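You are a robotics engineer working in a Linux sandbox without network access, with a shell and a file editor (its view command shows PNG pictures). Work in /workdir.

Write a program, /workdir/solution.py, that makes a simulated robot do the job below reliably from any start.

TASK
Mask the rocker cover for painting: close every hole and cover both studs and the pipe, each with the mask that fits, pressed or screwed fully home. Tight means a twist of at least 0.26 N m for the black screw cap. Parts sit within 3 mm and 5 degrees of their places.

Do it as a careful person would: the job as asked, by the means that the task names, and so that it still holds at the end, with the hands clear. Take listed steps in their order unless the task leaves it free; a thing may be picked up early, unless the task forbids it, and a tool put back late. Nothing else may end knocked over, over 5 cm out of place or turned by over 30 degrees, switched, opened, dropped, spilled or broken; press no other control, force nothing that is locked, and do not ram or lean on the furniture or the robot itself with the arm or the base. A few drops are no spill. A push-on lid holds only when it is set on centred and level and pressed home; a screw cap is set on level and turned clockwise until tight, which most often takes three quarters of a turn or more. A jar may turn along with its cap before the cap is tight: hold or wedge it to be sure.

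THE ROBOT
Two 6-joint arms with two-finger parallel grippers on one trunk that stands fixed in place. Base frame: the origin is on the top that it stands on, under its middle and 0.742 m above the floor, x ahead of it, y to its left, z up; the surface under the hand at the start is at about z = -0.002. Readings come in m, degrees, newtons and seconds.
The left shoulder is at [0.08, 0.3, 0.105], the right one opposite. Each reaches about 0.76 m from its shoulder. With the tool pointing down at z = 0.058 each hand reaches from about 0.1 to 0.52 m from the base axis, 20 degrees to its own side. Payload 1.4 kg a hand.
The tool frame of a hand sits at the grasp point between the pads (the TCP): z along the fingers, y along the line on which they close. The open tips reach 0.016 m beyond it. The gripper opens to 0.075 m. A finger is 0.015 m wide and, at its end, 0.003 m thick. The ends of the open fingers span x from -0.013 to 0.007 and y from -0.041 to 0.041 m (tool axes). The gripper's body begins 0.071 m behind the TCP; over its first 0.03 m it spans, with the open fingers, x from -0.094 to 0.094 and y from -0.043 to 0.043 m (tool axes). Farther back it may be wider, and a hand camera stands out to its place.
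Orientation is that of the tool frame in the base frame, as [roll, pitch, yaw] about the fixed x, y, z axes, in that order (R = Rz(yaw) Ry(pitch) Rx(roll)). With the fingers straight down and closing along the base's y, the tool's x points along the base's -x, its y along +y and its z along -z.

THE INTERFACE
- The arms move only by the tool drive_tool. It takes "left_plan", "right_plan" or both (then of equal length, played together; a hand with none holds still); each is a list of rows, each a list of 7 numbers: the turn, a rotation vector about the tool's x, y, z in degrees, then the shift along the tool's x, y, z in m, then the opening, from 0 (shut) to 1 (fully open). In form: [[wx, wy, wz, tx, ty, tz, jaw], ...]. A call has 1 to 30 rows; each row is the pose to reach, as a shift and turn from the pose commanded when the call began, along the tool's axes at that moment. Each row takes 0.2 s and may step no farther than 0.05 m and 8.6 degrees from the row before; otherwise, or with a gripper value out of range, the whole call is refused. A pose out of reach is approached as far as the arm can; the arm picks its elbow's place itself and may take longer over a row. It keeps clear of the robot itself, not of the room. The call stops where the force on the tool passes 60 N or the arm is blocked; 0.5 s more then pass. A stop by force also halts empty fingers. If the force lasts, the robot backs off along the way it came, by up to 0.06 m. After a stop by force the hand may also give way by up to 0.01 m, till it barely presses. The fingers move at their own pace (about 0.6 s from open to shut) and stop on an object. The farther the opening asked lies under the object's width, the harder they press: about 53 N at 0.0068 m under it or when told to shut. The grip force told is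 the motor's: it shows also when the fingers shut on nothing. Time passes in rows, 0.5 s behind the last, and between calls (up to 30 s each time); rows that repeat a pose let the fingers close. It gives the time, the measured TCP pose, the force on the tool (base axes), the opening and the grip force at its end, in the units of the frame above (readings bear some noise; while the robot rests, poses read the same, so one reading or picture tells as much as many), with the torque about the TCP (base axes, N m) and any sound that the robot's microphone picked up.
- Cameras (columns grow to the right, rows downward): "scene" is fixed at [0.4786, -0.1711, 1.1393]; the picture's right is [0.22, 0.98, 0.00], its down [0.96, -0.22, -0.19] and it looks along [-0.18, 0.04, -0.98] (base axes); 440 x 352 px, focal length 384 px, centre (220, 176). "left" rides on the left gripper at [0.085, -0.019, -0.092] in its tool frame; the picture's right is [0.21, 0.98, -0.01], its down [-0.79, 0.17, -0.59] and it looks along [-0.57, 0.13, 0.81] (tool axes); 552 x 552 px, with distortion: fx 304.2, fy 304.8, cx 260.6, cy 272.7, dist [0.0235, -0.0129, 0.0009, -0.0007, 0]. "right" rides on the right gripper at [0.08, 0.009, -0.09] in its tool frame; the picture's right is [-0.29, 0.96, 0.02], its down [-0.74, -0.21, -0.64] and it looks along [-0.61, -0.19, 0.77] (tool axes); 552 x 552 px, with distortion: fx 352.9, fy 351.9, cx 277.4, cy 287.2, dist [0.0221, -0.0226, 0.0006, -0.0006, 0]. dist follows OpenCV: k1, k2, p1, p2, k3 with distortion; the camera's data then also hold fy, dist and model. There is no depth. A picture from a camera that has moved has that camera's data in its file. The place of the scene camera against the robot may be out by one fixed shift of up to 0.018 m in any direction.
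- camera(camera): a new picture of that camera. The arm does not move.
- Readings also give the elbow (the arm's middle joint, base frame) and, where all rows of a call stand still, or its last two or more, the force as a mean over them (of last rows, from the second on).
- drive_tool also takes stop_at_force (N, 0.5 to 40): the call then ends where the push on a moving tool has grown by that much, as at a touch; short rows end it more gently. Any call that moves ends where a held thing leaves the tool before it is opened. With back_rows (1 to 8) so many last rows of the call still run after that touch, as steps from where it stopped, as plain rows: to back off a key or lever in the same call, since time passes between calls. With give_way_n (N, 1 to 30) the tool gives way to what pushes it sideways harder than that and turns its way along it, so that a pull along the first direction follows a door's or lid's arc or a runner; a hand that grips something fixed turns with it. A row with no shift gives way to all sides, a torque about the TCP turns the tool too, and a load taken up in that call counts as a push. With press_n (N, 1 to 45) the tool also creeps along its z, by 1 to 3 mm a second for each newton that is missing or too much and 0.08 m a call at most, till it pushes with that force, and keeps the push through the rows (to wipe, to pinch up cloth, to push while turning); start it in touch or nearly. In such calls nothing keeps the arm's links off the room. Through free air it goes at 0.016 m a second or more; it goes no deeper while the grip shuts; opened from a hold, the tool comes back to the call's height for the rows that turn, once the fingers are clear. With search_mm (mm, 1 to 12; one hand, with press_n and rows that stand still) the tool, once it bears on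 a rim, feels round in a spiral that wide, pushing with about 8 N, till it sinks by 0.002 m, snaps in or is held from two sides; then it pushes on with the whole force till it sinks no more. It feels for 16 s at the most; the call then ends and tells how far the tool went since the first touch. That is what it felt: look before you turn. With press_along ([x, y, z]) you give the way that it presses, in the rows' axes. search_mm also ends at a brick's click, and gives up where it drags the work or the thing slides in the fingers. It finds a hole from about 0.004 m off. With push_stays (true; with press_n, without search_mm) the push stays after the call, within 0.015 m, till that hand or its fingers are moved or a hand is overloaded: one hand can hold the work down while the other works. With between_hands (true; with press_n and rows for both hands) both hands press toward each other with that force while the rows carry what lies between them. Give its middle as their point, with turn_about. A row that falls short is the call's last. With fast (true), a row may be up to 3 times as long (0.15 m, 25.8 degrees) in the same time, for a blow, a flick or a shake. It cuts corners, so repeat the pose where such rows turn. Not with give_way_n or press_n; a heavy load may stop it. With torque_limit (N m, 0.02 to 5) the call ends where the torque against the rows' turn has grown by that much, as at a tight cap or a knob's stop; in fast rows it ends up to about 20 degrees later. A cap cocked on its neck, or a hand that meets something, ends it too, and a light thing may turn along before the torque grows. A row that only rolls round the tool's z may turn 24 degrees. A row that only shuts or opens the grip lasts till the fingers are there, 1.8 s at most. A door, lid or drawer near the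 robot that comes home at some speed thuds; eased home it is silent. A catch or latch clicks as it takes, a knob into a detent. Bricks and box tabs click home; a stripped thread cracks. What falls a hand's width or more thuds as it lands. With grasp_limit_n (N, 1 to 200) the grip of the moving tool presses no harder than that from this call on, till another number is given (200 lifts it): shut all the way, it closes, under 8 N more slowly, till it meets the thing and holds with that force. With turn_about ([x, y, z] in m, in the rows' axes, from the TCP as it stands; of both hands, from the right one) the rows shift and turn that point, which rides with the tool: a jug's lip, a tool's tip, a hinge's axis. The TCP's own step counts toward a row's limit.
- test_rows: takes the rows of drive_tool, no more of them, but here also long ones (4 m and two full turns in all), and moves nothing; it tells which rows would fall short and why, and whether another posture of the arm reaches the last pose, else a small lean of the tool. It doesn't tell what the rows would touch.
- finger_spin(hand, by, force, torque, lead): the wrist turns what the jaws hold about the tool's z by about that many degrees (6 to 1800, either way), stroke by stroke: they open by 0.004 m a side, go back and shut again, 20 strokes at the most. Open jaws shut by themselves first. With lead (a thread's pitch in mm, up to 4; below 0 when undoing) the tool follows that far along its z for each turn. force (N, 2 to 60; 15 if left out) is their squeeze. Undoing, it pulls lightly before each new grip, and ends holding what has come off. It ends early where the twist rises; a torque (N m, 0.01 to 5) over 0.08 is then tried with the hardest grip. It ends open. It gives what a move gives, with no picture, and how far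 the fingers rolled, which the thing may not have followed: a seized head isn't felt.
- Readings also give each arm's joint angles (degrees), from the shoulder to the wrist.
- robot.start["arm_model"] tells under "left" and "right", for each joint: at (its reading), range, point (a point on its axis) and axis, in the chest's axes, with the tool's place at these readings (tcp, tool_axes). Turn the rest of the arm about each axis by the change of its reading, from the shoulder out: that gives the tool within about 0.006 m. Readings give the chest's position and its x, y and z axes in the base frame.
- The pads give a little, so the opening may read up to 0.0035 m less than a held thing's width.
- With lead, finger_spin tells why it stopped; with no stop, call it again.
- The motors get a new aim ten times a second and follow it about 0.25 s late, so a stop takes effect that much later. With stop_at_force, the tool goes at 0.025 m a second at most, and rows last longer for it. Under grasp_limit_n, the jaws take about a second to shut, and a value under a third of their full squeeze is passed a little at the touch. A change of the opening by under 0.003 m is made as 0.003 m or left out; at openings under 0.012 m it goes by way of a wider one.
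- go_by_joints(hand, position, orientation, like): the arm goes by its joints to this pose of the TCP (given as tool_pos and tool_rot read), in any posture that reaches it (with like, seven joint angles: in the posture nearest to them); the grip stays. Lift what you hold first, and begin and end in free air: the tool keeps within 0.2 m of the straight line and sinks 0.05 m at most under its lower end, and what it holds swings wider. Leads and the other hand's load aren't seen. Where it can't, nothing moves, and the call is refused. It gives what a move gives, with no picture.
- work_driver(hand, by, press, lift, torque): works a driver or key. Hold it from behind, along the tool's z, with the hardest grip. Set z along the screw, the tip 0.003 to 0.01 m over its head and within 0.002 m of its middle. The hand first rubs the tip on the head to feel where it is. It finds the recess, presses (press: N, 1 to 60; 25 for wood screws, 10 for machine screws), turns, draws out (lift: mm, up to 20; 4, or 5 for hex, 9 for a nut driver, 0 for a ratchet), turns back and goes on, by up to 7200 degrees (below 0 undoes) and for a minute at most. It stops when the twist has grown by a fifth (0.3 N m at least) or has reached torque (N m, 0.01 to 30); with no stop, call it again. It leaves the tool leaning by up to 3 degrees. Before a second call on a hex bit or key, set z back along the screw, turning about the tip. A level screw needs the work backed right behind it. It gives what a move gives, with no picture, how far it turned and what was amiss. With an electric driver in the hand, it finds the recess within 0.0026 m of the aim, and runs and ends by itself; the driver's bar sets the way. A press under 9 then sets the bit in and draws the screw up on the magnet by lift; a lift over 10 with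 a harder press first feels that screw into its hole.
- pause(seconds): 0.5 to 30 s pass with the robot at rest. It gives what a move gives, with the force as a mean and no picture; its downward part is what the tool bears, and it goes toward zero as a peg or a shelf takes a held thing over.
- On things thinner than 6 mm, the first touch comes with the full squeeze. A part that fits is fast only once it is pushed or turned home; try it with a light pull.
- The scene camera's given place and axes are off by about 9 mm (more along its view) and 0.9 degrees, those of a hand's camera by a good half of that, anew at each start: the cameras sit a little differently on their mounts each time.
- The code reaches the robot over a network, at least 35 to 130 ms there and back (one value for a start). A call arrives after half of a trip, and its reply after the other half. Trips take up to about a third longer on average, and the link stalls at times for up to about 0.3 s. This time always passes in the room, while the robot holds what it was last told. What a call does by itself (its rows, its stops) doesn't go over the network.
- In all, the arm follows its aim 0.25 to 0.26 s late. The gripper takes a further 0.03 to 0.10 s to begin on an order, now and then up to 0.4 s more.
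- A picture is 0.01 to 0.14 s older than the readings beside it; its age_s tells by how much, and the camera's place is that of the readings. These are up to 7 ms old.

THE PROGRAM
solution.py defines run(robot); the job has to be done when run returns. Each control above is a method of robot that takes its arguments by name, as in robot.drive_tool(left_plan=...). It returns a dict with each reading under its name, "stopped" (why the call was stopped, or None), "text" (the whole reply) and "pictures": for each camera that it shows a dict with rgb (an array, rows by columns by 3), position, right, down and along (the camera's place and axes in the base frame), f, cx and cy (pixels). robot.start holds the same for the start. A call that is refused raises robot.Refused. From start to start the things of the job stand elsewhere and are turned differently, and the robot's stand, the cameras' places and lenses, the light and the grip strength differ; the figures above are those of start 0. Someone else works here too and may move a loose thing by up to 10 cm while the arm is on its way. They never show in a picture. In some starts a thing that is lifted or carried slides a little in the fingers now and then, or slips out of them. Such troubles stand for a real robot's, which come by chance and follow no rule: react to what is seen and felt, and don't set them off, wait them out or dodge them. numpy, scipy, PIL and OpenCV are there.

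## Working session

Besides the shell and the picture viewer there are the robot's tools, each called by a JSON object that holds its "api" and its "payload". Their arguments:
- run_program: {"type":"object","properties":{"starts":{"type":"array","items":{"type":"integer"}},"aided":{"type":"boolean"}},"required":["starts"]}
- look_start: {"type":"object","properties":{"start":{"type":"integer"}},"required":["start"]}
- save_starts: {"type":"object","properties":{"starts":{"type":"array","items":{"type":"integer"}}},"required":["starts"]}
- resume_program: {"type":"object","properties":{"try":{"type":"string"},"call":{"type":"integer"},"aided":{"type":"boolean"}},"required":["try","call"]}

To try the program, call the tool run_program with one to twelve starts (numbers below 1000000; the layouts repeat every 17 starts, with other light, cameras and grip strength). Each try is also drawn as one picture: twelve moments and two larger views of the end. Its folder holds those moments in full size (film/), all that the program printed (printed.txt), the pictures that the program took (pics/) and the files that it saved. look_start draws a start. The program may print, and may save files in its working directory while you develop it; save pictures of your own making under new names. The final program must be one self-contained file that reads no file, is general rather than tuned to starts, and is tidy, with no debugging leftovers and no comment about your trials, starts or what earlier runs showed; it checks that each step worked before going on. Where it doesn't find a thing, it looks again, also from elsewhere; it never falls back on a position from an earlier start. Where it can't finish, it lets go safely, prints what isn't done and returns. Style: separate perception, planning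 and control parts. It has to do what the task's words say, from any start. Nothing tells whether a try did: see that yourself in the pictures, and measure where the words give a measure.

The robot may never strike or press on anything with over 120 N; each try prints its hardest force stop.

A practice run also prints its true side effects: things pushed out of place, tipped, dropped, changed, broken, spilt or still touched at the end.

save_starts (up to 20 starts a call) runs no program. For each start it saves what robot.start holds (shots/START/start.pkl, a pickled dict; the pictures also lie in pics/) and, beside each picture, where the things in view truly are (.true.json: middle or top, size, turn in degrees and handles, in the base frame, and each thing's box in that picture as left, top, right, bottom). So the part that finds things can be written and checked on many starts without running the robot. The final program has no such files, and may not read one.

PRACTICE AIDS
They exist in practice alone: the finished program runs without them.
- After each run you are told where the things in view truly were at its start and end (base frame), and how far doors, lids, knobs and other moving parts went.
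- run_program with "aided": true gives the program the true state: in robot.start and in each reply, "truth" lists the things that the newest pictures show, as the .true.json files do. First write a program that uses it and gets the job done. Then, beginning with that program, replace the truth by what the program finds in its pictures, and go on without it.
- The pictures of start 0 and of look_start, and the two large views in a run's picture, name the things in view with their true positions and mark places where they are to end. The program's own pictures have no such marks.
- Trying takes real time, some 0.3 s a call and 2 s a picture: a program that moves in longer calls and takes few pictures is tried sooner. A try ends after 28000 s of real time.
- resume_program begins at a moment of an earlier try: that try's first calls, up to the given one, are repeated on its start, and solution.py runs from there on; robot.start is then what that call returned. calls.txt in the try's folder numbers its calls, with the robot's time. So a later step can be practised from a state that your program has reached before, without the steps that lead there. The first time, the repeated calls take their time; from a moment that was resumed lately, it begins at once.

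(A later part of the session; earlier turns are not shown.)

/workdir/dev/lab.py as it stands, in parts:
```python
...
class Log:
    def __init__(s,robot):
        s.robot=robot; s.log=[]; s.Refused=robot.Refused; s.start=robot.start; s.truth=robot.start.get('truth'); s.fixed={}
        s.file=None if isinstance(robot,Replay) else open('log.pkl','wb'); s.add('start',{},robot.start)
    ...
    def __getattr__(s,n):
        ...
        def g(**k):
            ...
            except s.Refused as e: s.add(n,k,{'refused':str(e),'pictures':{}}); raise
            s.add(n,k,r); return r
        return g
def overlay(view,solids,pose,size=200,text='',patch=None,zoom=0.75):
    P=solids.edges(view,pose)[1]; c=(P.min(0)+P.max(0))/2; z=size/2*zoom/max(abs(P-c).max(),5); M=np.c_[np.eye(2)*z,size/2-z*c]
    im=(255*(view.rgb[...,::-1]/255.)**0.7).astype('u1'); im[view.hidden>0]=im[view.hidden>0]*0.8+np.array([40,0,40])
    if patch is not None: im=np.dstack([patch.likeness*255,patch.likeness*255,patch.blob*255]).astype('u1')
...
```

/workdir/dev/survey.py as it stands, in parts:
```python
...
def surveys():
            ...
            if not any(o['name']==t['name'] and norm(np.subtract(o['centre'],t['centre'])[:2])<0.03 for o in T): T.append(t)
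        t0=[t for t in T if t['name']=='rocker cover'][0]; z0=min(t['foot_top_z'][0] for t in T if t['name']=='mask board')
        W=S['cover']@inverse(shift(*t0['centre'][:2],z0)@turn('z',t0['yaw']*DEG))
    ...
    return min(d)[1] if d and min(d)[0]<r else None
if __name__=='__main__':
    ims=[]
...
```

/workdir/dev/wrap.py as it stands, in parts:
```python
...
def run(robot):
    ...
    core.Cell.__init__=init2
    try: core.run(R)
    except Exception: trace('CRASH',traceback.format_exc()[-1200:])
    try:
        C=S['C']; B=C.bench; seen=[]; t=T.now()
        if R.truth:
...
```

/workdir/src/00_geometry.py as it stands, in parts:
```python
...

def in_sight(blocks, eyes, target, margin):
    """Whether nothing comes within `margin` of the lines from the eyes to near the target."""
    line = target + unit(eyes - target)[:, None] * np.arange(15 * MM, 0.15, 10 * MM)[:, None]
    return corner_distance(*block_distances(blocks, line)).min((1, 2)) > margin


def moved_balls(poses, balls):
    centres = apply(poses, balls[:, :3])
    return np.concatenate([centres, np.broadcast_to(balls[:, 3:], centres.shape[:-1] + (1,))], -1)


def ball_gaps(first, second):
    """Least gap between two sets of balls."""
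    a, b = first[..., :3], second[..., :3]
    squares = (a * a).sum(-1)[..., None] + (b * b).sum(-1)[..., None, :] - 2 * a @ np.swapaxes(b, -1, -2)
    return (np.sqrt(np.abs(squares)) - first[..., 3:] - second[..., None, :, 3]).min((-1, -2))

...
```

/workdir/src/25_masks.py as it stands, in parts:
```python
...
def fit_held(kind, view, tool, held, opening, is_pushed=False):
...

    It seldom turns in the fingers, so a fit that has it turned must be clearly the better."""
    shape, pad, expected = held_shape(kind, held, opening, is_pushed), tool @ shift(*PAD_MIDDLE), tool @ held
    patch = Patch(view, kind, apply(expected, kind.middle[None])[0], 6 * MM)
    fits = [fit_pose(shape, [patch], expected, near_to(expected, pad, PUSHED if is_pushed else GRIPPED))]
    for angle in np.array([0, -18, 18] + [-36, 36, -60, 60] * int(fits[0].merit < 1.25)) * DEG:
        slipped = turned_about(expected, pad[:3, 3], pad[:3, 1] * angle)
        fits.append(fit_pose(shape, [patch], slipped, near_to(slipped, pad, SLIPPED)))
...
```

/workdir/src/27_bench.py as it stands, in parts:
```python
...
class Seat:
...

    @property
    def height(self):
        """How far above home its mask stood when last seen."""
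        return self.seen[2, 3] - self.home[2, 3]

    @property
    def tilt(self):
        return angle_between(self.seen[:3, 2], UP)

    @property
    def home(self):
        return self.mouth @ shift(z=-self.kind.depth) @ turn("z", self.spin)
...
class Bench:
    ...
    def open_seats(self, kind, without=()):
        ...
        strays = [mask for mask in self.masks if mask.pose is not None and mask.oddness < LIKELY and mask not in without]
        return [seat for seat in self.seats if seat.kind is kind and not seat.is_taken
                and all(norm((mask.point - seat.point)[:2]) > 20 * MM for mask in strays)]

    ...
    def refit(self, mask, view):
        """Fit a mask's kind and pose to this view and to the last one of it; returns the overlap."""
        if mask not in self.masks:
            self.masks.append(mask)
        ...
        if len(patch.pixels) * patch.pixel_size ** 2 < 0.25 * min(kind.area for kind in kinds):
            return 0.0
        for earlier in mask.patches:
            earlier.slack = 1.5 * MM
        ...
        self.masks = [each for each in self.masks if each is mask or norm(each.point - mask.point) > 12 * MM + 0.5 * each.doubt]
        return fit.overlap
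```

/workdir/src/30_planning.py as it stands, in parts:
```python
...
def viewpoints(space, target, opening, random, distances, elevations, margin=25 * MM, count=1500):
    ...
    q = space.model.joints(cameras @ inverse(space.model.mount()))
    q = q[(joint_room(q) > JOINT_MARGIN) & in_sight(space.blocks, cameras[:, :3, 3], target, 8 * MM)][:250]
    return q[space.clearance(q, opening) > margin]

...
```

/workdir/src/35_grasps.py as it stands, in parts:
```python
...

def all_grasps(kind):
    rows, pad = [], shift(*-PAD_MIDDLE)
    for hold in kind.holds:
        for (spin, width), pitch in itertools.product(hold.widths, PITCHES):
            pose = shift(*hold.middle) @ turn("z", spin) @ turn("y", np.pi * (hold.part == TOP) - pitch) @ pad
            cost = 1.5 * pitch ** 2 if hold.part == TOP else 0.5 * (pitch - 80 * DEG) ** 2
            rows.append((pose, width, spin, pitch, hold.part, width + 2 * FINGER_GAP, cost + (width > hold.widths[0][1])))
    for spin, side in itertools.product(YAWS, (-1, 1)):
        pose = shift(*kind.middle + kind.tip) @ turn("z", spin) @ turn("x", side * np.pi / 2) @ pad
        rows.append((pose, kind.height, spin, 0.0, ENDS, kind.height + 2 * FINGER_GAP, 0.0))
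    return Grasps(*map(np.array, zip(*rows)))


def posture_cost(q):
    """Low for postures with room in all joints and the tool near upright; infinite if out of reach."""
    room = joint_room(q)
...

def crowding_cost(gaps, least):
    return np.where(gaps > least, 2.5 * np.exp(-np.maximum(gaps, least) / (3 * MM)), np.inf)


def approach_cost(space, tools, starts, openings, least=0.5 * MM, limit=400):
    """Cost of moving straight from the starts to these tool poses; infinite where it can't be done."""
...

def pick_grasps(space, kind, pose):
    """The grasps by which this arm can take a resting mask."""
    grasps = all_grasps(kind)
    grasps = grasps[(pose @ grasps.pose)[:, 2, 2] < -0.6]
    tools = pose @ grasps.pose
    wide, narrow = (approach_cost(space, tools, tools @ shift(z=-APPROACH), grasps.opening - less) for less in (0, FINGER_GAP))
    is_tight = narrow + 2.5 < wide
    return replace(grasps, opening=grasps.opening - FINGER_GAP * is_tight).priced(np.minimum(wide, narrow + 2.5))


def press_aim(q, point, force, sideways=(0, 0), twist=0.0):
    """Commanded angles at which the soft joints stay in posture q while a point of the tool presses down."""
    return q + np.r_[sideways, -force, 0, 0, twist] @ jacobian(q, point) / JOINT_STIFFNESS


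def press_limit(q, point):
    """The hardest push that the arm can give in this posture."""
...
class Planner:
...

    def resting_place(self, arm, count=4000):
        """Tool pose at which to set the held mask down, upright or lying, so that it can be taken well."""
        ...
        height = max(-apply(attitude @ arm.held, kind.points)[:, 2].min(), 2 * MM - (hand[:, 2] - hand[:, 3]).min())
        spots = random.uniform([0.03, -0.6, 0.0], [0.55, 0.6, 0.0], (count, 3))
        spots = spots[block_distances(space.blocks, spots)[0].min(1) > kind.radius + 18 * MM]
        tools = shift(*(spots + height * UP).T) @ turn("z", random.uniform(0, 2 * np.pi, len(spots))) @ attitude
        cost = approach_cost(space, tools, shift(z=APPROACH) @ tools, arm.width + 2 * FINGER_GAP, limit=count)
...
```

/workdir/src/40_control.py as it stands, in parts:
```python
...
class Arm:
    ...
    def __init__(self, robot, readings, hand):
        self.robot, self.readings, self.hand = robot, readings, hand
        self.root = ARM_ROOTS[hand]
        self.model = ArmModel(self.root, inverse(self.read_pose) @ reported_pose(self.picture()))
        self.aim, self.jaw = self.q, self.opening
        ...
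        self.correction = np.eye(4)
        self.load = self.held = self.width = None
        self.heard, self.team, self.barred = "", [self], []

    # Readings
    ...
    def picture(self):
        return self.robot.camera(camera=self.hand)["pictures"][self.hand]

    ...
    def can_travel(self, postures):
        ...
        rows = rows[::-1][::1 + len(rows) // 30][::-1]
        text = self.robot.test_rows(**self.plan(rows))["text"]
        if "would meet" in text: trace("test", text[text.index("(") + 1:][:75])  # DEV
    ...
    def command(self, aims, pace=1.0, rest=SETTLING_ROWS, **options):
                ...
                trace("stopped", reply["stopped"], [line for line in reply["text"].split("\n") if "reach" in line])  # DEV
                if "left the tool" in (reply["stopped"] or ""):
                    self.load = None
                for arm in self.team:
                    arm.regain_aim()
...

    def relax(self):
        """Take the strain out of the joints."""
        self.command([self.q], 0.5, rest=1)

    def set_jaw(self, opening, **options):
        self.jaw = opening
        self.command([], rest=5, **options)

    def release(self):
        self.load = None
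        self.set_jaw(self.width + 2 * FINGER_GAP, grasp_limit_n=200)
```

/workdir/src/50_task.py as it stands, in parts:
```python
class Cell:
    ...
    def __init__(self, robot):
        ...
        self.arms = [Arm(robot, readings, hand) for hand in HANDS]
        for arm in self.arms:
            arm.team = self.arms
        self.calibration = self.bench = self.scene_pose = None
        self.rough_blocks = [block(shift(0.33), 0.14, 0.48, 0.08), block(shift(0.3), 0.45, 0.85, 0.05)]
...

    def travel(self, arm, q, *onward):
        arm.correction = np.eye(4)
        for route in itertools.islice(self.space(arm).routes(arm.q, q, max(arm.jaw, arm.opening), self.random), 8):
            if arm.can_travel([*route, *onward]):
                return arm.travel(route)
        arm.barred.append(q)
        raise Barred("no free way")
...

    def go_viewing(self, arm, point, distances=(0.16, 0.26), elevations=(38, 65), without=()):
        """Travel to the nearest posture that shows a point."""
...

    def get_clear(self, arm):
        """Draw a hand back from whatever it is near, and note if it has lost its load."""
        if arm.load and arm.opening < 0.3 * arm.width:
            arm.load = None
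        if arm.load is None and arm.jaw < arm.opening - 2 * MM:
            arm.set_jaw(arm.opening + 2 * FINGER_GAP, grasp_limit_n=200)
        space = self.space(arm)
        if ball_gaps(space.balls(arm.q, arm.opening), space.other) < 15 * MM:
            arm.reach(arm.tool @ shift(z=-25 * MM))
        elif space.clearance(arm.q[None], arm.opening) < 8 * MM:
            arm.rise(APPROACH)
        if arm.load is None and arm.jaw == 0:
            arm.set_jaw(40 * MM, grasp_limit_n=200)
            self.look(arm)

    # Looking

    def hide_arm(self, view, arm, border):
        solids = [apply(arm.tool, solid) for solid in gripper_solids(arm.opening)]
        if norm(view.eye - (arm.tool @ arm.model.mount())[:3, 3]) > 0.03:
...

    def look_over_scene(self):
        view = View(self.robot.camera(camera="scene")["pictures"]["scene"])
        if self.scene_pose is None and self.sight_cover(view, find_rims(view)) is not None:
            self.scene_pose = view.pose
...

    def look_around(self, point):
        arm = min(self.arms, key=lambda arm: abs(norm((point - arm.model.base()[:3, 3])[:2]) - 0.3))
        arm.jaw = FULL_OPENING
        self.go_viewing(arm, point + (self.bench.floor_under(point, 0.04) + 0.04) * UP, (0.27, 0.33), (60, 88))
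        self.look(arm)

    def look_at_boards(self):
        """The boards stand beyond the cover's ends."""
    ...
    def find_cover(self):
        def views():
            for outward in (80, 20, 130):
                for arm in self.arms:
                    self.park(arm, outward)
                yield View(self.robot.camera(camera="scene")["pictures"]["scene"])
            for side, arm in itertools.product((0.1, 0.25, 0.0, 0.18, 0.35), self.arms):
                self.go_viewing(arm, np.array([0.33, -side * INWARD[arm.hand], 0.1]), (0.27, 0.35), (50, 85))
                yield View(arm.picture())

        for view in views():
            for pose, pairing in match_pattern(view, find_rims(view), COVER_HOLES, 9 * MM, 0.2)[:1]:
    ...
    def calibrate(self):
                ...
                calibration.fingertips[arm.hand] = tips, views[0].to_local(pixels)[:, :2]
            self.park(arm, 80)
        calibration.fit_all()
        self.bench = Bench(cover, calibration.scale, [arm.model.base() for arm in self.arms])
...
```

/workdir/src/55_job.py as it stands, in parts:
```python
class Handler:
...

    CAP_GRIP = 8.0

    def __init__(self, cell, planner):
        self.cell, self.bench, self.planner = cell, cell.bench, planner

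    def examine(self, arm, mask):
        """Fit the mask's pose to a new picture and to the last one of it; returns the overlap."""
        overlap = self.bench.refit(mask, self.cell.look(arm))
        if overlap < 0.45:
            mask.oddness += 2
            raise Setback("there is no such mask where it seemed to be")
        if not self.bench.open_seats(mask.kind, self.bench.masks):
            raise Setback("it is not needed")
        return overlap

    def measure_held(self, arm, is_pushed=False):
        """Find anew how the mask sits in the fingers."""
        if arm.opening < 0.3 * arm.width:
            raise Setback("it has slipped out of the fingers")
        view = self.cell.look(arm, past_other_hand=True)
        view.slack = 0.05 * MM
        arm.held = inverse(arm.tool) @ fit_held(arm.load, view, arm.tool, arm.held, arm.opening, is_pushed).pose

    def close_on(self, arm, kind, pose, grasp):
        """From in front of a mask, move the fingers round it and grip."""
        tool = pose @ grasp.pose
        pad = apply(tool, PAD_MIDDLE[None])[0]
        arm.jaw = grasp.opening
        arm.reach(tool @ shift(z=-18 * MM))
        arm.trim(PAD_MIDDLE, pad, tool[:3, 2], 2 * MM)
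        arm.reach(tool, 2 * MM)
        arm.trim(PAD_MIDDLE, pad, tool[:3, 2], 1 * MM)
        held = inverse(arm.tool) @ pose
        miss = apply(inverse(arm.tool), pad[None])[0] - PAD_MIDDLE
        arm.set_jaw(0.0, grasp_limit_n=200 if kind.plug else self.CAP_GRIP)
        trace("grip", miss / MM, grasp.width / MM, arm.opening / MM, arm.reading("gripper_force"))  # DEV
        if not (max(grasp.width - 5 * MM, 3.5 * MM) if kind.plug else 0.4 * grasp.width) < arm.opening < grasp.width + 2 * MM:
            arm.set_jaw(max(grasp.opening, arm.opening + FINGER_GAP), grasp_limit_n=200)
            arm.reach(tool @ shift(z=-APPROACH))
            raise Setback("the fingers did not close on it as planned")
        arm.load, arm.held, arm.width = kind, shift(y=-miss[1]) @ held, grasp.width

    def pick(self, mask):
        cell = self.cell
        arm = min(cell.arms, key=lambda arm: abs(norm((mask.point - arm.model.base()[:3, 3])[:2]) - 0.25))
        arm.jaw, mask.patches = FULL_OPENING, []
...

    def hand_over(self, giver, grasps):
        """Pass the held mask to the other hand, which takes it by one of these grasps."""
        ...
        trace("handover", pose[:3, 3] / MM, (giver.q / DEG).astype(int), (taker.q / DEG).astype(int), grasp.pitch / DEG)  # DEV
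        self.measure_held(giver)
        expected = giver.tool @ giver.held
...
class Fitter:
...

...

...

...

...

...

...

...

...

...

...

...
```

```bash
cd /workdir && ls -d runs/01[5-9]* runs/020* | tr '\n' ' '; cat > dev/t_held.py <<'E'
import sys; sys.path.insert(0,'/workdir/dev')
from caselib import *
TRACE[0]=lambda *a:0
for run in sys.argv[1:]:
    out=[]
    for c in load(run):
        if c['tag']!='held' or (run=='023_11' and c['call']>370): continue
        a=c['args']; pushed=len(a)>3 and a[3] is True
        if not pushed: continue
        v=cases.unpack_view(c['view']); k=kind_of(c); tool,held,op=a[:3]
        shape,pad,ex=held_shape(k,held,op,True),tool@shift(*PAD_MIDDLE),tool@held
        patch=Patch(v,k,apply(ex,k.middle[None])[0],6*MM); f=fit_pose(shape,[patch],ex,near_to(ex,pad,PUSHED))
        t,tilt=truth_of(c,point_of(c))
        out.append(f"{c['n']}{k.name[:3]} {f.overlap:.2f}/{f.merit:.1f} t{np.arccos(f.pose[2,2])/DEG:.0f}/{tilt} p{grip_of(k,held)[1]/DEG:.0f}")
    print(run,'; '.join(out))
E
python dev/t_held.py 023_7 023_11 023_13 023_16
cat > dev/t_sq.py <<'E'
import sys; sys.path.insert(0,'/workdir/dev')
from caselib import *
TRACE[0]=lambda *a:0; ims=[]
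for c in load('023_7'):
    if c['tag']=='held' and c['n'] in (41,64):
        a=c['args']; v=cases.unpack_view(c['view']); k=kind_of(c); tool,held,op=a[:3]; pad,ex=tool@shift(*PAD_MIDDLE),tool@held
        patch=Patch(v,k,apply(ex,k.middle[None])[0],6*MM)
        for add,sx in ((1.5,1),(1.5,1.2),(1.5,1.4),(0,1.3),(99,1)):
            s=min((op+add*MM)/k.width,1); shape=shape_of(k,False,inverse(held)@np.diag([sx,s,1,1])@shift(-held[0,3]*(sx-1)/sx)@held)
            f=fit_pose(shape,[patch],ex,near_to(ex,pad,GRIPPED)); ims.append(overlay(v,shape,f.pose,220,f"{s:.2f} {sx} {f.overlap:.2f}/{f.merit:.2f}",zoom=.6))
cv2.imwrite('tmp/a.png',np.vstack([np.hstack(ims[:5]),np.hstack(ims[5:])]))
L=stream('/workdir/runs/023_start7/log.pkl')
G=np.array([(k[h+'_plan'][-1][6]*75,r[h+'_opening']*1e3,r[h+'_gripper_force']) for c,k,r in L if c=='drive_tool' and 't' in r for h in HANDS if h+'_plan' in k])
o=G[G[:,0]>5]; print(np.percentile(o[:,1]-o[:,0],[1,10,50,90,99]),np.percentile(o[:,2],[1,10,50,90,99]))
print([(n,round(L[n][2][h+'_opening']*1e3,1),L[n][2][h+'_gripper_force']) for n in (424,425,427,428,430,538,539,542) if L[n][0]=='drive_tool' for h in HANDS if h+'_plan' in L[n][1]])
E
python dev/t_sq.py
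```

```text
runs/015_start6 runs/016_start6 runs/017_start6 runs/018_start23 runs/018_start6 runs/019_start6 runs/020_start0 runs/020_start2 runs/020_start3 runs/020_start6 023_7 7bla 0.65/0.9 t3/2 p-0; 8bla 0.73/1.1 t1/0 p-0; 19blu 0.97/1.3 t5/6 p-13; 25blu 0.93/1.2 t1/3 p18; 31blu 0.98/1.3 t3/2 p-0; 37ora 0.98/1.3 t4/5 p-10; 44red 0.83/1.0 t3/73 p-62; 45red 0.79/0.8 t2/129 p-62; 51gre 0.96/1.2 t1/0 p-0; 52gre 0.98/1.2 t0/0 p-2; 60blu 0.96/1.3 t2/2 p0; 72yel 0.90/1.0 t2/2 p-9; 82yel 0.96/1.1 t4/6 p9; 83yel 0.95/1.1 t2/4 p8; 93yel 0.89/1.0 t2/2 p-1
023_11 6blu 0.96/1.3 t2/3 p-3; 13bla 0.80/1.1 t2/4 p-1; 14bla 0.77/1.1 t2/3 p-2; 26blu 0.97/1.3 t3/3 p-10; 32blu 0.85/1.1 t1/2 p9
023_13 4bla 0.72/1.0 t2/2 p16; 5bla 0.77/1.1 t1/0 p16; 16blu 0.89/1.2 t2/3 p19; 22blu 0.96/1.3 t3/4 p20; 28blu 0.90/1.2 t2/3 p9; 34ora 0.97/1.2 t1/3 p10; 40red 0.98/1.2 t2/7 p46; 41red 0.95/1.1 t1/6 p46; 42red 0.98/1.2 t2/5 p46; 43red 0.86/0.9 t1/34 p47; 44red 0.77/0.9 t1/23 p81; 53red 0.99/1.2 t2/1 p39; 54red 0.98/1.2 t1/3 p39; 62gre 0.95/1.2 t1/1 p20; 68gre 0.94/1.2 t3/3 p-0; 77yel 0.89/1.1 t2/2 p-9; 78yel 0.85/1.0 t1/8 p5; 84blu 0.95/1.3 t2/3 p-2; 93yel 0.84/1.0 t4/4 p10; 96yel 0.98/1.1 t1/2 p-7; 108yel 0.95/1.1 t1/1 p9
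023_16 5blu 0.96/1.3 t2/1 p1; 11blu 0.78/1.0 t0/2 p29; 17blu 0.95/1.3 t2/2 p0; 23blu 0.96/1.3 t2/2 p-1; 32red 0.98/1.2 t2/3 p0; 33red 0.97/1.2 t1/1 p-0; 41gre 0.96/1.2 t1/1 p0; 42gre 0.98/1.2 t3/3 p-0; 43gre 0.98/1.1 t3/1 p-0; 73yel 0.95/1.1 t1/2 p-1; 89yel 0.92/1.1 t1/1 p11; 109bla 0.76/1.1 t2/1 p1; 110bla 0.77/1.1 t2/0 p1
[-0.54 -0.41  0.    0.28  0.51] [0.  0.  0.1 0.1 0.2]
[(424, 11.8, 5.4), (425, 11.8, 5.6), (428, 26.3, 0.0), (430, 11.8, 5.3), (538, 7.6, 12.4), (539, 7.6, 11.7), (542, 7.6, 12.3)]
```

View /workdir/tmp/a.png

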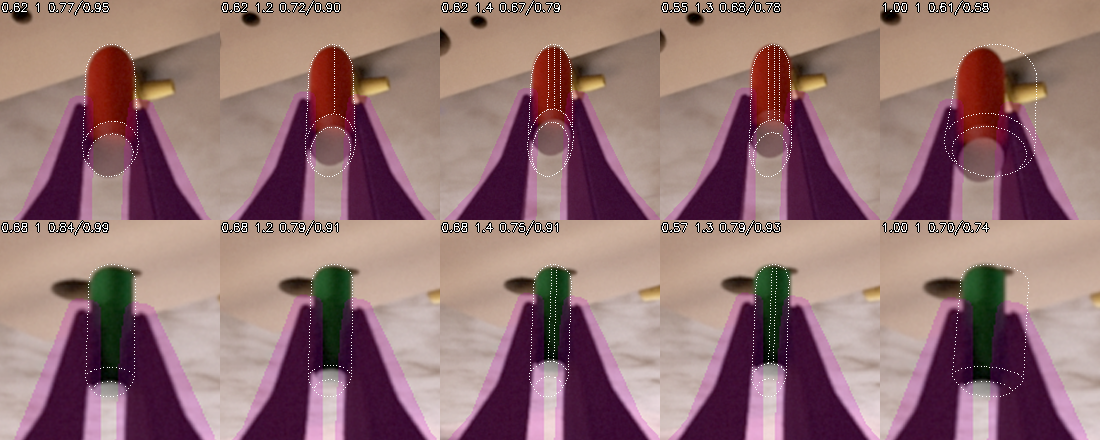

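```bash
cd /workdir && cp -r src tmp/src_023 && cat > tmp/e.py <<'E'
import sys; sys.path.insert(0,'dev')
from ed import *
# geometry
between('src/00_geometry.py','def in_sight(','def moved_balls(','''def in_sight(blocks, eyes, target, margin):
    """Whether nothing comes within `margin` of the lines of sight; near the target less will do."""
    steps = np.arange(15 * MM, 0.15, 10 * MM)
    gaps = corner_distance(*block_distances(blocks, target + unit(eyes - target)[:, None] * steps[:, None]))
    return (gaps.min(2) > margin * np.minimum(steps / (50 * MM) - 0.4, 1)).all(1)


def depth_among(blocks, points):
    """How far points lie inside the smallest convex area that holds the blocks."""
    corners = [(x + a * cos - b * sin, y + a * sin + b * cos) for x, y, cos, sin, half_x, half_y, _, _ in blocks
               for a in (-half_x, half_x) for b in (-half_y, half_y)]
    sides = ConvexHull(corners).equations
    return -(points[..., :2] @ sides[:, :2].T + sides[:, 2]).max(-1)


''')
# masks
sub('src/25_masks.py','''    It seldom turns in the fingers, so a fit that has it turned must be clearly the better."""''','''    It seldom turns in the fingers, so a fit that has it turned must be clearly the better.
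    A plug is gripped too hard for a push to turn it."""''')
sub('src/25_masks.py','''    for angle in np.array([0, -18, 18] + [-36, 36, -60, 60] * int(fits[0].merit < 1.25)) * DEG:
''','''    angles = np.array([0, -18, 18, -36, 36, -60, 60]) * DEG
    for angle in angles[:0 if is_pushed and kind.plug else 3 if fits[0].merit > 1.25 else None]:
''')
# bench
sub('src/27_bench.py','''    @property
    def block(self):''','''    @property
    def settled(self):
        """Its pose without the error in height that has it float or sink into its floor."""
        gaps = [self.floor - apply(self.pose, np.vstack(solids))[:, 2].min() for solids in (self.kind.solids, self.kind.head)]
        return shift(z=np.clip(min(gaps, key=abs), -4 * MM, 4 * MM)) @ self.pose

    @property
    def block(self):''')
sub('src/27_bench.py','''        return [seat for seat in self.seats if seat.kind is kind and not seat.is_taken
''','''        return [seat for seat in self.seats if seat.kind is kind and seat.is_wanted
''')
sub('src/27_bench.py','''    @property
    def height(self):
        """How far above''','''    @property
    def is_wanted(self):
        """Whether it is empty and not given up."""
        return not self.is_taken and self.failures < 8

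    @property
    def height(self):
        """How far above''')
sub('src/27_bench.py','''returns the overlap."""
        if mask not in''','''returns the fit."""
        if mask not in''')
sub('src/27_bench.py','''            return 0.0
        for earlier''','''            return Fit(None, 0.0, 0.0)
        for earlier''')
sub('src/27_bench.py','''        return fit.overlap
''','''        return fit
''')
# grasps
between('src/35_grasps.py','def all_grasps(','def posture_cost(','''def all_grasps(kind):
    """A positive pitch turns the mask's free end toward the hand's camera, where it shows well."""
    rows, pad = [], shift(*-PAD_MIDDLE)
    for hold in kind.holds:
        for (spin, width), pitch in itertools.product(hold.widths, PITCHES if hold.part == TOP else PITCHES[PITCHES > 0]):
            pose = shift(*hold.middle) @ turn("z", spin) @ turn("y", np.pi * (hold.part == TOP) - pitch) @ pad
            cost = (1.5 if pitch > 0 else 4) * pitch ** 2 if hold.part == TOP else 0.5 * (pitch - 80 * DEG) ** 2
            rows.append((pose, width, spin, pitch, hold.part, width + 2 * FINGER_GAP, cost + (width > hold.widths[0][1])))
    for spin, side in itertools.product(YAWS, (-1, 1)):
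        pose = shift(*kind.middle + kind.tip) @ turn("z", spin) @ turn("x", side * np.pi / 2) @ pad
        rows.append((pose, kind.height, spin, 0.0, ENDS, kind.height + 2 * FINGER_GAP, 0.0))
    return Grasps(*map(np.array, zip(*rows)))


''')
sub('src/35_grasps.py','''def crowding_cost(gaps, least):
    return np.where(gaps > least, 2.5 * np.exp(-np.maximum(gaps, least) / (3 * MM)), np.inf)
''','''def crowding_cost(gaps, least):
    """Grows as the gaps close, and steeply where the hand would brush past something."""
    cost = 2.5 * np.exp(-np.maximum(gaps, 0) / (3 * MM)) + np.maximum(-gaps, 0) * 8 / MM
    return np.where(gaps > least, cost, np.inf)
''')
between('src/35_grasps.py','def pick_grasps(','def press_aim(','''def pick_grasps(space, kind, pose):
    """The grasps by which this arm can take a resting mask, drawn back where the fingertips would meet its floor."""
    grasps = all_grasps(kind)
    grasps = grasps[(pose @ grasps.pose)[:, 2, 2] < -0.6]
    across, along, ahead, height = (pose @ grasps.pose)[:, 2].T
    end, low, high, thickness = FINGER_SECTIONS[0]
    tips = height + end * ahead + np.minimum(low * across, high * across) - np.abs(along) * (grasps.opening / 2 + thickness)
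    lack = apply(pose, kind.points)[:, 2].min() + 2 * MM - tips
    grasps.pose = grasps.pose @ shift(z=np.clip(lack / ahead, -2.5 * MM, 0))
    tools = pose @ grasps.pose
    wide, narrow = (approach_cost(space, tools, tools @ shift(z=-APPROACH), grasps.opening - less, -4 * MM) for less in (0, FINGER_GAP))
    is_tight = narrow + 2.5 < wide
    return replace(grasps, opening=grasps.opening - FINGER_GAP * is_tight).priced(np.minimum(wide, narrow + 2.5))


''')
sub('src/35_grasps.py','''        spots = random.uniform([0.03, -0.6, 0.0], [0.55, 0.6, 0.0], (count, 3))
        spots = spots[block_distances(space.blocks, spots)[0].min(1) > kind.radius + 18 * MM]
''','''        spots = random.uniform([0.1, -0.6, 0.0], [0.55, 0.6, 0.0], (count, 3))
        spots = spots[depth_among(self.bench.surfaces, spots) > 25 * MM]
        spots = spots[block_distances(space.blocks, spots)[0].min(1) > kind.radius + 18 * MM]
''')
sub('src/35_grasps.py','def resting_place(self, arm, count=4000)','def resting_place(self, arm, count=12000)')
# control
sub('src/40_control.py','''        self.root = ARM_ROOTS[hand]
''','''        self.root, self.heard = ARM_ROOTS[hand], ""
''')
sub('src/40_control.py','''        self.load = self.held = self.width = None
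        self.heard, self.team, self.barred = "", [self], []
''','''        self.load, self.held, self.width = None, None, 0.0
        self.team, self.barred, self.pace = [self], [], 1.0
''')
sub('src/40_control.py','''    @property
    def tool(self):''','''    @property
    def is_gripping(self):
        return self.opening > 3 * MM and self.reading("gripper_force") > 0.7

    @property
    def has_snapped(self):
        """Whether a mask has been heard to go home, and not to come out again."""
        return self.heard.rfind("snap") > self.heard.rfind("pop")

    @property
    def tool(self):''')
sub('src/40_control.py','return self.robot.camera(camera=self.hand)["pictures"][self.hand]','return self.note(self.robot.camera(camera=self.hand))["pictures"][self.hand]')
sub('src/40_control.py','text = self.robot.test_rows(**self.plan(rows))["text"]','text = self.note(self.robot.test_rows(**self.plan(rows)))["text"]')
sub('src/40_control.py','''                if "left the tool" in (reply["stopped"] or ""):
                    self.load = None
''','')
between('src/40_control.py','    def relax(self)',None,'''    def relax(self):
        """Take the strain out of the joints."""
        with contextlib.suppress(Stopped):
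            self.command([self.q], 0.5, rest=1)

    def set_jaw(self, opening):
        self.jaw = opening
        self.command([], rest=5)

    def grip(self, width, is_soft=False):
        """Close the fingers, on a soft thing only a little; returns whether they hold something this wide."""
        self.width = width
        self.set_jaw(width - 3 * MM if is_soft else 0.0)
        return self.is_gripping and width - 5 * MM < self.opening < width + 2 * MM

    def release(self):
        self.load = None
        self.set_jaw(max(self.width + 2 * FINGER_GAP, self.opening + FINGER_GAP))


''')
# cell
sub('src/50_task.py','''                return arm.travel(route)
''','''                try:
                    return arm.travel(route, arm.pace)
                except Stopped as stop:
                    if "force" in str(stop):
                        arm.pace = 0.3
                    raise
''')
sub('src/50_task.py','''    def travel(self, arm, q, *onward):
''','''    def travel(self, arm, q, *onward):
        """An arm that has once met something on its way goes slowly from then on."""
''')
between('src/50_task.py','    def get_clear(','    # Looking','''    def get_clear(self, arm):
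        """Draw a hand back from whatever it is near. If it has lost its load, look where that has gone."""
        has_lost = arm.load is not None and not arm.is_gripping
        if has_lost:
            point = arm.place_of(PAD_MIDDLE)
            point[2] = self.bench.floor_under(point)
            self.bench.masks.append(Mask(arm.load, point + 10 * MM * UP, point[2], 40 * MM, 0.0))
        if has_lost or arm.load is None and arm.is_gripping:
            arm.release()
        space = self.space(arm)
        if ball_gaps(space.balls(arm.q, arm.opening), space.other) < 15 * MM:
            arm.reach(arm.tool @ shift(z=-25 * MM))
        elif space.clearance(arm.q[None], arm.opening) < 8 * MM:
            arm.rise(APPROACH)
        if has_lost:
            self.look(arm)
            self.look_over_scene()

''')
sub('src/30_planning.py','''    q = q[(joint_room(q) > JOINT_MARGIN) & in_sight(space.blocks, cameras[:, :3, 3], target, 8 * MM)][:250]
''','''    others = np.array(space.blocks)[corner_distance(*block_distances(space.blocks, target)) > 0]
    q = q[(joint_room(q) > JOINT_MARGIN) & in_sight(others, cameras[:, :3, 3], target, 8 * MM)][:250]
''')
# job
between('src/55_job.py','    CAP_GRIP = 8.0','    def __init__(self, cell, planner):','')
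between('src/55_job.py','    def examine(','    def hand_over(','''    def examine(self, arm, mask):
        """Fit the mask's pose to a new picture and to the last one of it. With each try, less is asked of the fit."""
        fit = self.bench.refit(mask, self.cell.look(arm))
        if min(fit.overlap, fit.merit - 0.25) < max(0.85 - 0.1 * mask.failures, 0.55):
            mask.oddness += max(2.2 - 2 * fit.overlap, 0.5)
            mask.pose = None
            raise Setback("there is no such mask where it seemed to be")
        if not self.bench.open_seats(mask.kind, self.bench.masks):
            raise Setback("it is not needed")

    def see_held(self, arm, is_pushed=False):
        """How the mask sits in the fingers by a new picture, or as before if that is unclear."""
        if not arm.is_gripping:
            raise Setback("it has slipped out of the fingers")
        view = self.cell.look(arm, past_other_hand=True)
        view.slack = 0.05 * MM
        fit = fit_held(arm.load, view, arm.tool, arm.held, arm.opening, is_pushed)
        return inverse(arm.tool) @ fit.pose if fit.overlap > 0.6 else arm.held

    def close_on(self, arm, kind, pose, grasp):
        """From in front of a mask, move the fingers round it and grip."""
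        tool, start = pose @ grasp.pose, arm.q
        pad = apply(tool, PAD_MIDDLE[None])[0]
        arm.jaw = grasp.opening
        arm.reach(tool @ shift(z=-18 * MM))
        arm.trim(PAD_MIDDLE, pad, tool[:3, 2], 2 * MM)
        arm.reach(tool, 2 * MM)
        arm.trim(PAD_MIDDLE, pad, tool[:3, 2], 1 * MM)
        held = inverse(arm.tool) @ pose
        miss = apply(inverse(arm.tool), pad[None])[0] - PAD_MIDDLE
        is_held = arm.grip(grasp.width, not kind.plug)
        trace("grip", miss / MM, grasp.width / MM, arm.opening / MM, arm.reading("gripper_force"))  # DEV
        if not is_held:
            arm.barred.append(start)
            arm.set_jaw(max(grasp.opening, arm.opening + FINGER_GAP))
            arm.reach(tool @ shift(z=-APPROACH))
            raise Setback("the fingers did not close on it as planned")
        arm.load, arm.held = kind, shift(y=-miss[1]) @ held

    def pick(self, mask):
        cell = self.cell
        mask.patches = []
        self.examine(cell.go_viewing(mask.point, (0.16, 0.26), (38, 65), (mask,)), mask)
        for _ in range(4):
            planned = mask.settled
            cost, arm, grasp = self.planner.pick(mask.kind, planned, (mask,))
            if arm is None:
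                raise Setback("no way to grip it")
            trace("plan", arm.hand, cost, grasp.part, grasp.opening / MM, grasp.pitch / DEG, (arm.model.joints(planned @ grasp.pose) / DEG).astype(int))  # DEV
            cell.approach(arm, planned @ grasp.pose @ shift(z=-APPROACH), planned @ grasp.pose, grasp.opening)
            self.examine(arm, mask)
            pose = nearest_alike(mask.kind, mask.pose, planned)
            change = to_twist(inverse(planned @ grasp.pose) @ pose @ grasp.pose)
            in_reach = joint_room(arm.joints(pose @ grasp.pose @ shift(z=np.array([0, -18 * MM])))).min() > 0.5 * DEG
            if norm(change[:3]) < 8 * MM and norm(change[3:]) < 8 * DEG and in_reach:
                self.close_on(arm, mask.kind, pose, grasp)
                self.bench.masks.remove(mask)
                arm.rise(45 * MM)
                return
        raise Setback("its pose stays unclear")

''')
sub('src/55_job.py','self.measure_held(giver)','giver.held = self.see_held(giver)')
sub('src/55_job.py','''            self.handler.measure_held(arm)
            if angle''','''            arm.held = self.handler.see_held(arm)
            if angle''')
sub('src/55_job.py','''        self.handler.measure_held(arm, is_pushed=True)
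        trace("entry"''','''        arm.held = self.handler.see_held(arm, is_pushed=True)
        trace("entry"''')
between('src/55_job.py','    def insert(self, arm):','    @staticmethod\n    def settle_depth','''    def insert(self, arm):
        """Put the held mask into a seat, press it as far as the grip allows and let go."""
        seat, home = self.bring_over(arm)
        seat.spin += to_twist(inverse(seat.home) @ home)[5]
        seat.failures += 1
        arm.heard = ""
        try:
            self.feel_in(arm, seat, home)
        except Setback:
            if not arm.has_snapped:
                raise
        seat.is_taken, seat.seen = True, home
        arm.relax()
        with self.listening(arm, seat):
            arm.release()
            arm.rise(APPROACH)
        self.inspect(arm, seat)

    @staticmethod
    @contextlib.contextmanager
    def listening(arm, seat):
        """However the steps within end, the sounds tell whether the seat's mask is fast."""
        try:
            yield
        finally:
            seat.is_fast = arm.has_snapped

    def feel_in(self, arm, seat, home):
        """Try one place after another until the mask sinks in. A screw cap is first set on the rim, to gauge its height."""
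        kind, axis, has_touched = seat.kind, arm.held[:3, 2], False
        for nudge in np.r_[[(0, 4 * MM)], self.SEARCH] if kind.is_screwed else self.SEARCH:
            depth = self.try_entry(arm, seat, home, nudge)
            if arm.has_snapped or depth > (2.5 if has_touched else 3.0 if kind.plug and not kind.is_screwed else 6.5) * MM:
                if self.push_in(arm, seat, home):
                    return
            else:
                self.settle_depth(arm, depth)
                has_touched = True
            arm.rise(max(depth, 0) + 4 * MM)
            held = self.handler.see_held(arm)
            if angle_between(axis, held[:3, 2]) > 10 * DEG:
                arm.held = held
                raise Setback("it has turned in the fingers")
        raise Setback("it does not find its seat")

''')
sub('src/55_job.py','''        if "snap" in arm.heard:
            return True
        self.handler.measure_held(arm, is_pushed=True)
''','''        if arm.has_snapped:
            return True
        arm.held = self.handler.see_held(arm, is_pushed=True)
''')
sub('src/55_job.py','''            if "snap" in arm.heard:
                break
''','''            if arm.has_snapped:
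                break
''')
sub('src/55_job.py','''            arm.command([*aims, press_aim(q, point, force)], 0.6, rest=1)
''','''            with contextlib.suppress(Stopped):
                arm.command([*aims, press_aim(q, point, force)], 0.6, rest=1)
''')
between('src/55_job.py','    def inspect(self, arm, seat):','    def make_fast(','''    def inspect(self, arm, seat):
        """Look how a mask sits in its seat. One that is fast is never taken out again."""
        view = self.cell.look(arm)
        fit = fit_seated(seat.kind, view, seat.home)
        seat.seen = fit.pose
        if seat.kind.is_screwed and seat.height > 3 * MM:
            seat.is_fast = False
        if not seat.is_fast and (fit.overlap < 0.55 or seat.tilt > (8 if seat.kind.plug else 12) * DEG):
            self.cell.bench.unseat(seat)
            self.cell.bench.note_masks(view)
            raise Setback("it does not sit straight in its seat")

''')
sub('src/55_job.py','''        arm.reach(shift(z=seat.height + 6 * MM) @ tool)
        arm.trim(touch, top + seat.height * UP, jacobian(arm.q, touch)[:3, 1], 0.8 * MM)
        arm.lower(touch, top[2] - 4 * MM)
        self.press(arm, shift(*(arm.place_of(touch) - top)[:2]) @ tool, touch, self.STRAIGHT_PUSHES)
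        seat.is_fast = "snap" in arm.heard
        arm.rise(8 * MM)
''','''        with self.listening(arm, seat):
            arm.reach(shift(z=seat.height + 6 * MM) @ tool)
            arm.trim(touch, top + seat.height * UP, jacobian(arm.q, touch)[:3, 1], 0.8 * MM)
            arm.lower(touch, top[2] - 4 * MM)
            self.press(arm, shift(*(arm.place_of(touch) - top)[:2]) @ tool, touch, self.STRAIGHT_PUSHES)
            arm.rise(8 * MM)
''')
sub('src/55_job.py','''            arm.set_jaw(0.0, grasp_limit_n=200)
            if abs(arm.opening - arm.width) < 4 * MM:
''','''            if arm.grip(arm.width):
''')
sub('src/55_job.py','''        self.handler.measure_held(arm)
        kind, other''','''        arm.held = self.handler.see_held(arm)
        kind, other''')
between('src/55_job.py','    def secure(self):','    def next_mask(','''    def secure(self, seat):
        """Make a mask fast that has been put in. If it stays high, it is to be taken out again."""
        for _ in range(3):
            if seat.is_taken and not seat.is_fast:
                self.attempt(seat.kind.name, self.fitter.make_fast, seat)
        if seat.is_taken and not seat.is_fast and seat.height > 4 * MM and seat.failures < 4:
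            self.bench.unseat(seat)

''')
sub('src/55_job.py','for seat in self.bench.seats if not seat.is_taken}','for seat in self.bench.seats if seat.is_wanted}')
between('src/55_job.py','            taken = sum(seat.is_taken','            mask = self.next_mask','''            wanted = [seat for seat in self.bench.seats if seat.is_wanted]
            if not wanted:
                return
''')
sub('src/55_job.py','''            self.secure()
            if sum(seat.is_taken for seat in self.bench.seats) > taken:
''','''            for seat in wanted:
                self.secure(seat)
            if any(seat.is_taken for seat in wanted):
''')
between('src/50_task.py','    def go_viewing(','    def get_clear(','''    def go_viewing(self, point, distances, elevations, without=()):
        """Send the handier arm to the nearest posture that shows a point; returns that arm."""
        arms = sorted(self.arms, key=lambda arm: abs(norm((point - arm.model.base()[:3, 3])[:2]) - 0.27))
        for stretch, arm in itertools.product((0.0, 0.1, 0.3), arms):
            space = self.space(arm, without, alone=True)
            q = viewpoints(space, point, FULL_OPENING, self.random, np.add(distances, [0, stretch]),
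                           np.minimum(np.add(elevations, [-40 * stretch, 100 * stretch]), 88))
            eyes = (arm.model.tool(q) @ arm.model.mount())[:, :3, 3]
            cost = np.abs(q - arm.q) @ [1, 1, 1, 0.5, 0.5, 0.5] + 10 * norm(eyes - point) + space.bar_cost(q)
            cost += np.where(self.space(arm, alone=True).clearance(q, FULL_OPENING) > 15 * MM, 0, np.inf)
            if np.isfinite(cost).any():
                arm.jaw = FULL_OPENING
                self.go(arm, q[cost.argmin()])
                return arm
        raise Setback("no place to look from")

''')
between('src/50_task.py','    def look_around(','    def look_at_boards(','''    def look_around(self, point):
        self.look(self.go_viewing(point + (self.bench.floor_under(point, 0.04) + 0.04) * UP, (0.27, 0.33), (60, 88)))

''')
between('src/50_task.py','        def views():','        for view in views():','''        def views():
            for outward in (80, 20, 130):
                self.park_both(outward)
                yield self.scene_view()
            for y in (-0.1, 0.1, -0.25, 0.25, 0.0, -0.18, 0.18, -0.35, 0.35):
                with contextlib.suppress(Setback):
                    yield View(self.go_viewing(np.array([0.33, y, 0.1]), (0.27, 0.35), (50, 85)).picture())

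''')
sub('src/50_task.py','''    def go_viewing(''','''    def park_both(self, outward):
        for arm in self.arms:
            with contextlib.suppress(Setback):
                self.park(arm, outward)

    def go_viewing(''')
sub('src/50_task.py','''    def look_over_scene(self):
        view = View(self.robot.camera(camera="scene")["pictures"]["scene"])
''','''    def scene_view(self):
        return View(self.robot.camera(camera="scene")["pictures"]["scene"])

    def look_over_scene(self):
        view = self.scene_view()
''')
sub('src/50_task.py','''        for arm in self.arms:
            self.park(arm, outward)
        self.look_over_scene()''','''        self.park_both(outward)
        self.look_over_scene()''')
sub('src/50_task.py','''            self.park(arm, 80)
        calibration.fit_all()''','''            self.park_both(80)
        calibration.fit_all()''')
# dev
sub('dev/wrap.py','''    try: core.run(R)
''','''    core.print=lambda *a:trace('PRINT',*a) if a[0].startswith(('Not done','All','The')) else 0
    R.cap=2200
    try: core.run(R)
    except End: trace('CAPPED')
''')
sub('dev/wrap.py','''        C=S['C'];''','''        R.cap=1e9; C=S['C'];''')
sub('dev/lab.py','''            s.add(n,k,r); return r
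        return g
def overlay''','''            s.add(n,k,r)
            if n=='camera' and next(x['t'] for _,_,x in s.log[::-1] if 't' in x)>s.cap: raise End()
            return r
        return g
def overlay''')
sub('dev/lab.py','s.robot=robot; s.log=[];','s.robot=robot; s.cap=1e9; s.log=[];')
E
cat dev/ed.py; python tmp/e.py && sh dev/build.sh && python -c "
import sys; sys.path.insert(0,'dev'); import core" ; grep -n "measure_held\|grasp_limit\|\"snap\"" src/*.py; grep "examine.*yellow" runs/023_start7/trace.txt | head -8
```

```text
def sub(path,old,new,count=1):
    path='/workdir/'+path; s=open(path).read()
    assert s.count(old)==count or (count==0 and old in s), (path,old[:60],s.count(old))
    open(path,'w').write(s.replace(old,new))
def between(path,first,last,new):
    "replace from the start of `first` up to the start of `last` (None: the end)"
    path='/workdir/'+path; s=open(path).read(); assert s.count(first)==1,(first,s.count(first))
    a=s.index(first); b=len(s) if last is None else s.index(last,a+1)
    open(path,'w').write(s[:a]+new+s[b:])
src/40_control.py:51:        return self.heard.rfind("snap") > self.heard.rfind("pop")
[554 t743] examine #65 yellow [436.7 -602.7 8.3] tilt 96 ov 0.94/1.38 0
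[557 t746] examine #66 yellow [438.0 -602.7 7.1] tilt 100 ov 0.95/1.39 0
[628 t863] examine #75 yellow [441.7 164.3 6.9] tilt 99 ov 0.97/1.43 0
[633 t873] examine #76 yellow [439.6 165.5 8.8] tilt 99 ov 0.95/1.43 0
[701 t968] examine #85 yellow [471.4 -351.5 7.2] tilt 99 ov 0.94/1.41 0
[704 t972] examine #86 yellow [158.5 -146.7 9.0] tilt 100 ov 0.92/1.33 0
[710 t983] examine #87 yellow [159.2 -146.4 8.0] tilt 99 ov 0.94/1.36 0
[760 t1050] examine #95 yellow [470.3 -351.8 7.3] tilt 99 ov 0.94/1.45 0
```

```bash
cd /workdir && python - <<'E'
import sys; sys.path.insert(0,'dev')
from ed import *
between('src/55_job.py','        for force, wiggle in pushes:','        arm.command([arm.joints(shift(z=arm.tool[2, 3] - tool[2, 3]) @ tool)], 0.6)','''        with contextlib.suppress(Stopped):
            for force, wiggle in itertools.takewhile(lambda _: not arm.has_snapped, pushes):
                q = arm.joints(shift(z=arm.tool[2, 3] - tool[2, 3]) @ tool)
                force = min(force, press_limit(q, point))
                aims = [press_aim(q, point, force, wiggle * way, 0.1 * wiggle * way[0]) for way in circle(1, 4) if wiggle]
                arm.command([*aims, press_aim(q, point, force)], 0.6, rest=1)
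                trace("press", force, (arm.tool - tool)[2, 3] / MM, arm.heard)  # DEV
''')
E
sh dev/build.sh; cat > dev/mc.py <<'E'
# mc.py [layouts] : can the planner pick every mask of each layout?
import sys; sys.path.insert(0,'/workdir/dev')
from survey import *
TRACE[0]=lambda *a:0
class Fake:
    def __init__(s,n): s.start=pickle.load(open(f'/workdir/shots/{n}/start.pkl','rb'))
    def camera(s,camera): return {'pictures':s.start['pictures']}
def cell_of(S):
    C=Cell(Fake(S['start'])); B=C.bench=S['B']
    for a,b in zip(C.arms,S['bases']): a.model.root=b
    B.boards=[(shift(*p[:2])@turn('z',y*DEG),0) for p,y in S['TB']]
    T=[]
    for t in [t for _,L in S['truths'] for t in L]+old.truth(S['start']):
        if not any(o['name']==t['name'] and norm(np.subtract(o['centre'],t['centre'])[:2])<0.03 for o in T): T.append(t)
    dy=to_twist(B.cover)[5]-[t for t in T if t['name']=='rocker cover'][0]['yaw']*DEG
    T=[t for t in T if t['name'] not in('rocker cover','mask board')]
    for t,(name,p) in zip(T,S['T']):
        k=[k for k in B.kinds if k.name==name][0]; m=Mask(k,p,B.floor_under(p),0,0)
        R=turn('z',t['yaw']*DEG+dy)@turn('y' if name[0]=='o' else AX,t['tilt']*DEG*(1 if name[0]=='o' else SG))
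        m.set_pose(shift(*p)@R@shift(*-k.middle)); m.tilt=t['tilt']; B.masks.append(m)
    return C
AX,SG='x',1
if __name__=='__main__':
    seen=set()
    for S in surveys():
        l=S['start']%17
        if l in seen or (sys.argv[1:] and str(l) not in sys.argv[1:]): continue
        seen.add(l); C=cell_of(S); P=Planner(C); out=[]
        for m in C.bench.masks:
            res=[]
            for a in ((0,) if m.tilt<10 or m.kind.is_keyed else range(0,360,60)):
                keep=m.pose; m.pose=turned_about(m.pose,m.point,UP*a*DEG); pose=m.settled; m.pose=keep
                if a and free_distance(C.bench.blocks((m,)),apply(pose,m.kind.points)+[0,0,.002]).min()<-.001 and m.tilt==99: continue
                c,arm,g=P.pick(m.kind,pose,(m,)); res.append((c,f"{c:.0f}{arm.hand[0]+'TFE'[g.part] if arm else ''}"))
            if max(res)[0]>11: out.append(f"{m.kind.name[:3]}{(m.point[:2]*100).round().astype(int).tolist()}t{m.tilt}: "+' '.join(r[1] for r in res))
        print(l,'; '.join(out),flush=True)
E
time python dev/mc.py
```

```text
0 yel[50, -13]t99: inf 8rT 3rF 3rF 3rF 3rF
1 yel[16, -28]t99: 7rF 3rF 5rF 16rE 4rF 3rF; yel[64, -40]t99: 8rF 4rF inf inf 5rF 8rF
2 
3 yel[47, 55]t99: inf 4lF 4lF 4lF 4lF 5lF; yel[45, -38]t99: 3rF 4rF 6rT 8rT 16rT 3rF; yel[48, 49]t99: 14lT 4lF 4lF 4lF 3lF 14lT; ora[59, 19]t30: inf
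4 yel[53, -44]t99: 4rF 4rF inf 9rT 4rF 4rF
5 yel[47, -50]t99: 3rF 5rF 12rT 3rF 3rF 3rF; yel[56, -19]t99: 12rT 12rT 4rF 3rF 3rF 4rF; yel[63, -21]t99: 4rF 4rF inf 4rF 4rF inf
7 yel[46, -59]t99: 4rF 13rT 20rE 8rF 3rF 3rF
8 
9 yel[5, -4]t99: 5lF 4lF 4rF 14rT 7lT 4lF
10 
11 
12 yel[28, -1]t99: inf
13 yel[41, -62]t99: 3rF 22rE 9rT 4rF 4rF 4rF
14 yel[15, -2]t99: 8lT 4rF 4lF 11rT; yel[46, 64]t99: inf 17lE 5lF 4lF 4lF 4lF
15 yel[16, -51]t99: 4rF 5rF 5rF 14rT 3rF 3rF
16 ora[24, 28]t19: 14lT
6 yel[32, -45]t99: 3rF 16rE 16rE; yel[17, -37]t99: 3rF 4rF 3rF 3rF 12rT 3rF; yel[31, 23]t99: 9lT 8lT 14lT 3lF 3lF 4lF
real	3m41.040s
user	3m38.517s
sys	0m1.140s
```

```bash
cd /workdir && cat > dev/t_conv.py <<'E'
import sys; sys.path.insert(0,'/workdir/dev')
from caselib import *
TRACE[0]=lambda *a:0
for run in ('023_7','023_13'):
  seen=set()
  for c in load(run):
    if c['tag']=='examine' and c['kind'][0] in 'yo' and not c['args'][3]:
        a=c['args']; key=tuple((a[0][:2]/.05).round())
        if key in seen: continue
        seen.add(key); B=bench(c); m=Mask(kind_of(c),a[0],a[1],a[2],0); B.masks=[m]; f=B.refit(m,cases.unpack_view(c['view']))
        T=[t for t in c['truth'] if t['name']==m.kind.name and norm(np.subtract(t['centre'],m.point))<.05]
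        if T and f.pose is not None: print(run,m.kind.name,T[0]['yaw'],T[0]['tilt'],'z az',round(np.arctan2(f.pose[1,2],f.pose[0,2])/DEG),'x az',round(np.arctan2(f.pose[1,0],f.pose[0,0])/DEG))
E
python dev/t_conv.py
```

```text
023_7 orange sensor mask -91.0 19 z az -110 x az -91
023_7 yellow bung -48.0 99 z az -103 x az -16
023_7 yellow bung -31.0 99 z az -83 x az 9
023_7 yellow bung -82.0 99 z az -29 x az 88
023_7 yellow bung 164.0 99 z az 111 x az 24
023_13 orange sensor mask 27.0 19 z az 11 x az 26
023_13 yellow bung -147.0 99 z az 160 x az 123
023_13 yellow bung 25.0 99 z az 76 x az -17
023_13 yellow bung -31.0 99 z az 21 x az -102
023_13 yellow bung -137.0 99 z az -84 x az 8
```

```bash
cd /workdir && sed -i 's/else range(0,360,60)):/else (90+52,90-52)):/; s/if max(res)\[0\]>11/if not res or max(res)[0]>9/; s/for m in C.bench.masks:/for m in [m for m in C.bench.masks if m.tilt>10]:/' dev/mc.py && time python dev/mc.py; python - <<'E'
import cv2,sys,json,glob,numpy as np
sys.path.insert(0,'/workdir/dev')
from survey import *
ims=[]
for S in surveys():
    if S['start']%17 in (3,9,12) and len(ims)<8:
        for name,p in S['T']:
            if name[0]=='o' and S['start']%17!=12 or (name[0]=='y' and S['start']%17==12 and abs(p[1])<.05):
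                V=[cases.unpack_view(v['view']) for v in S['V']]; V=[v for v in V if v.shows(v.project(p[None]),20)[0] and (p-v.eye)@v.pose[:3,2]>0]
                for v in sorted(V,key=lambda v:norm(v.eye-p))[:2]: ims.append(crop(v.rgb[...,::-1],v,p,200,.05))
cv2.imwrite('/workdir/tmp/a.png',np.hstack(ims))
E
```

```text
0 
1 yel[64, -40]t99: inf 5rF
2 
3 yel[47, 55]t99: 4lF 14lT; ora[59, 19]t30: inf
4 yel[53, -44]t99: inf 4rF
5 yel[56, -19]t99: 3rF inf; yel[63, -21]t99: inf 4rF
7 yel[46, -59]t99: 13rT 3rF
8 yel[44, -6]t99: 9rT 4rF
9 
10 
11 yel[52, -41]t99: 4rF 9rT
12 yel[28, -1]t99: 
13 yel[41, -62]t99: 4rF 9rT
14 yel[46, 64]t99: 6lT inf
15 
16 ora[24, 28]t19: 14lT
6 
real	1m2.417s
user	1m2.388s
sys	0m0.143s
```

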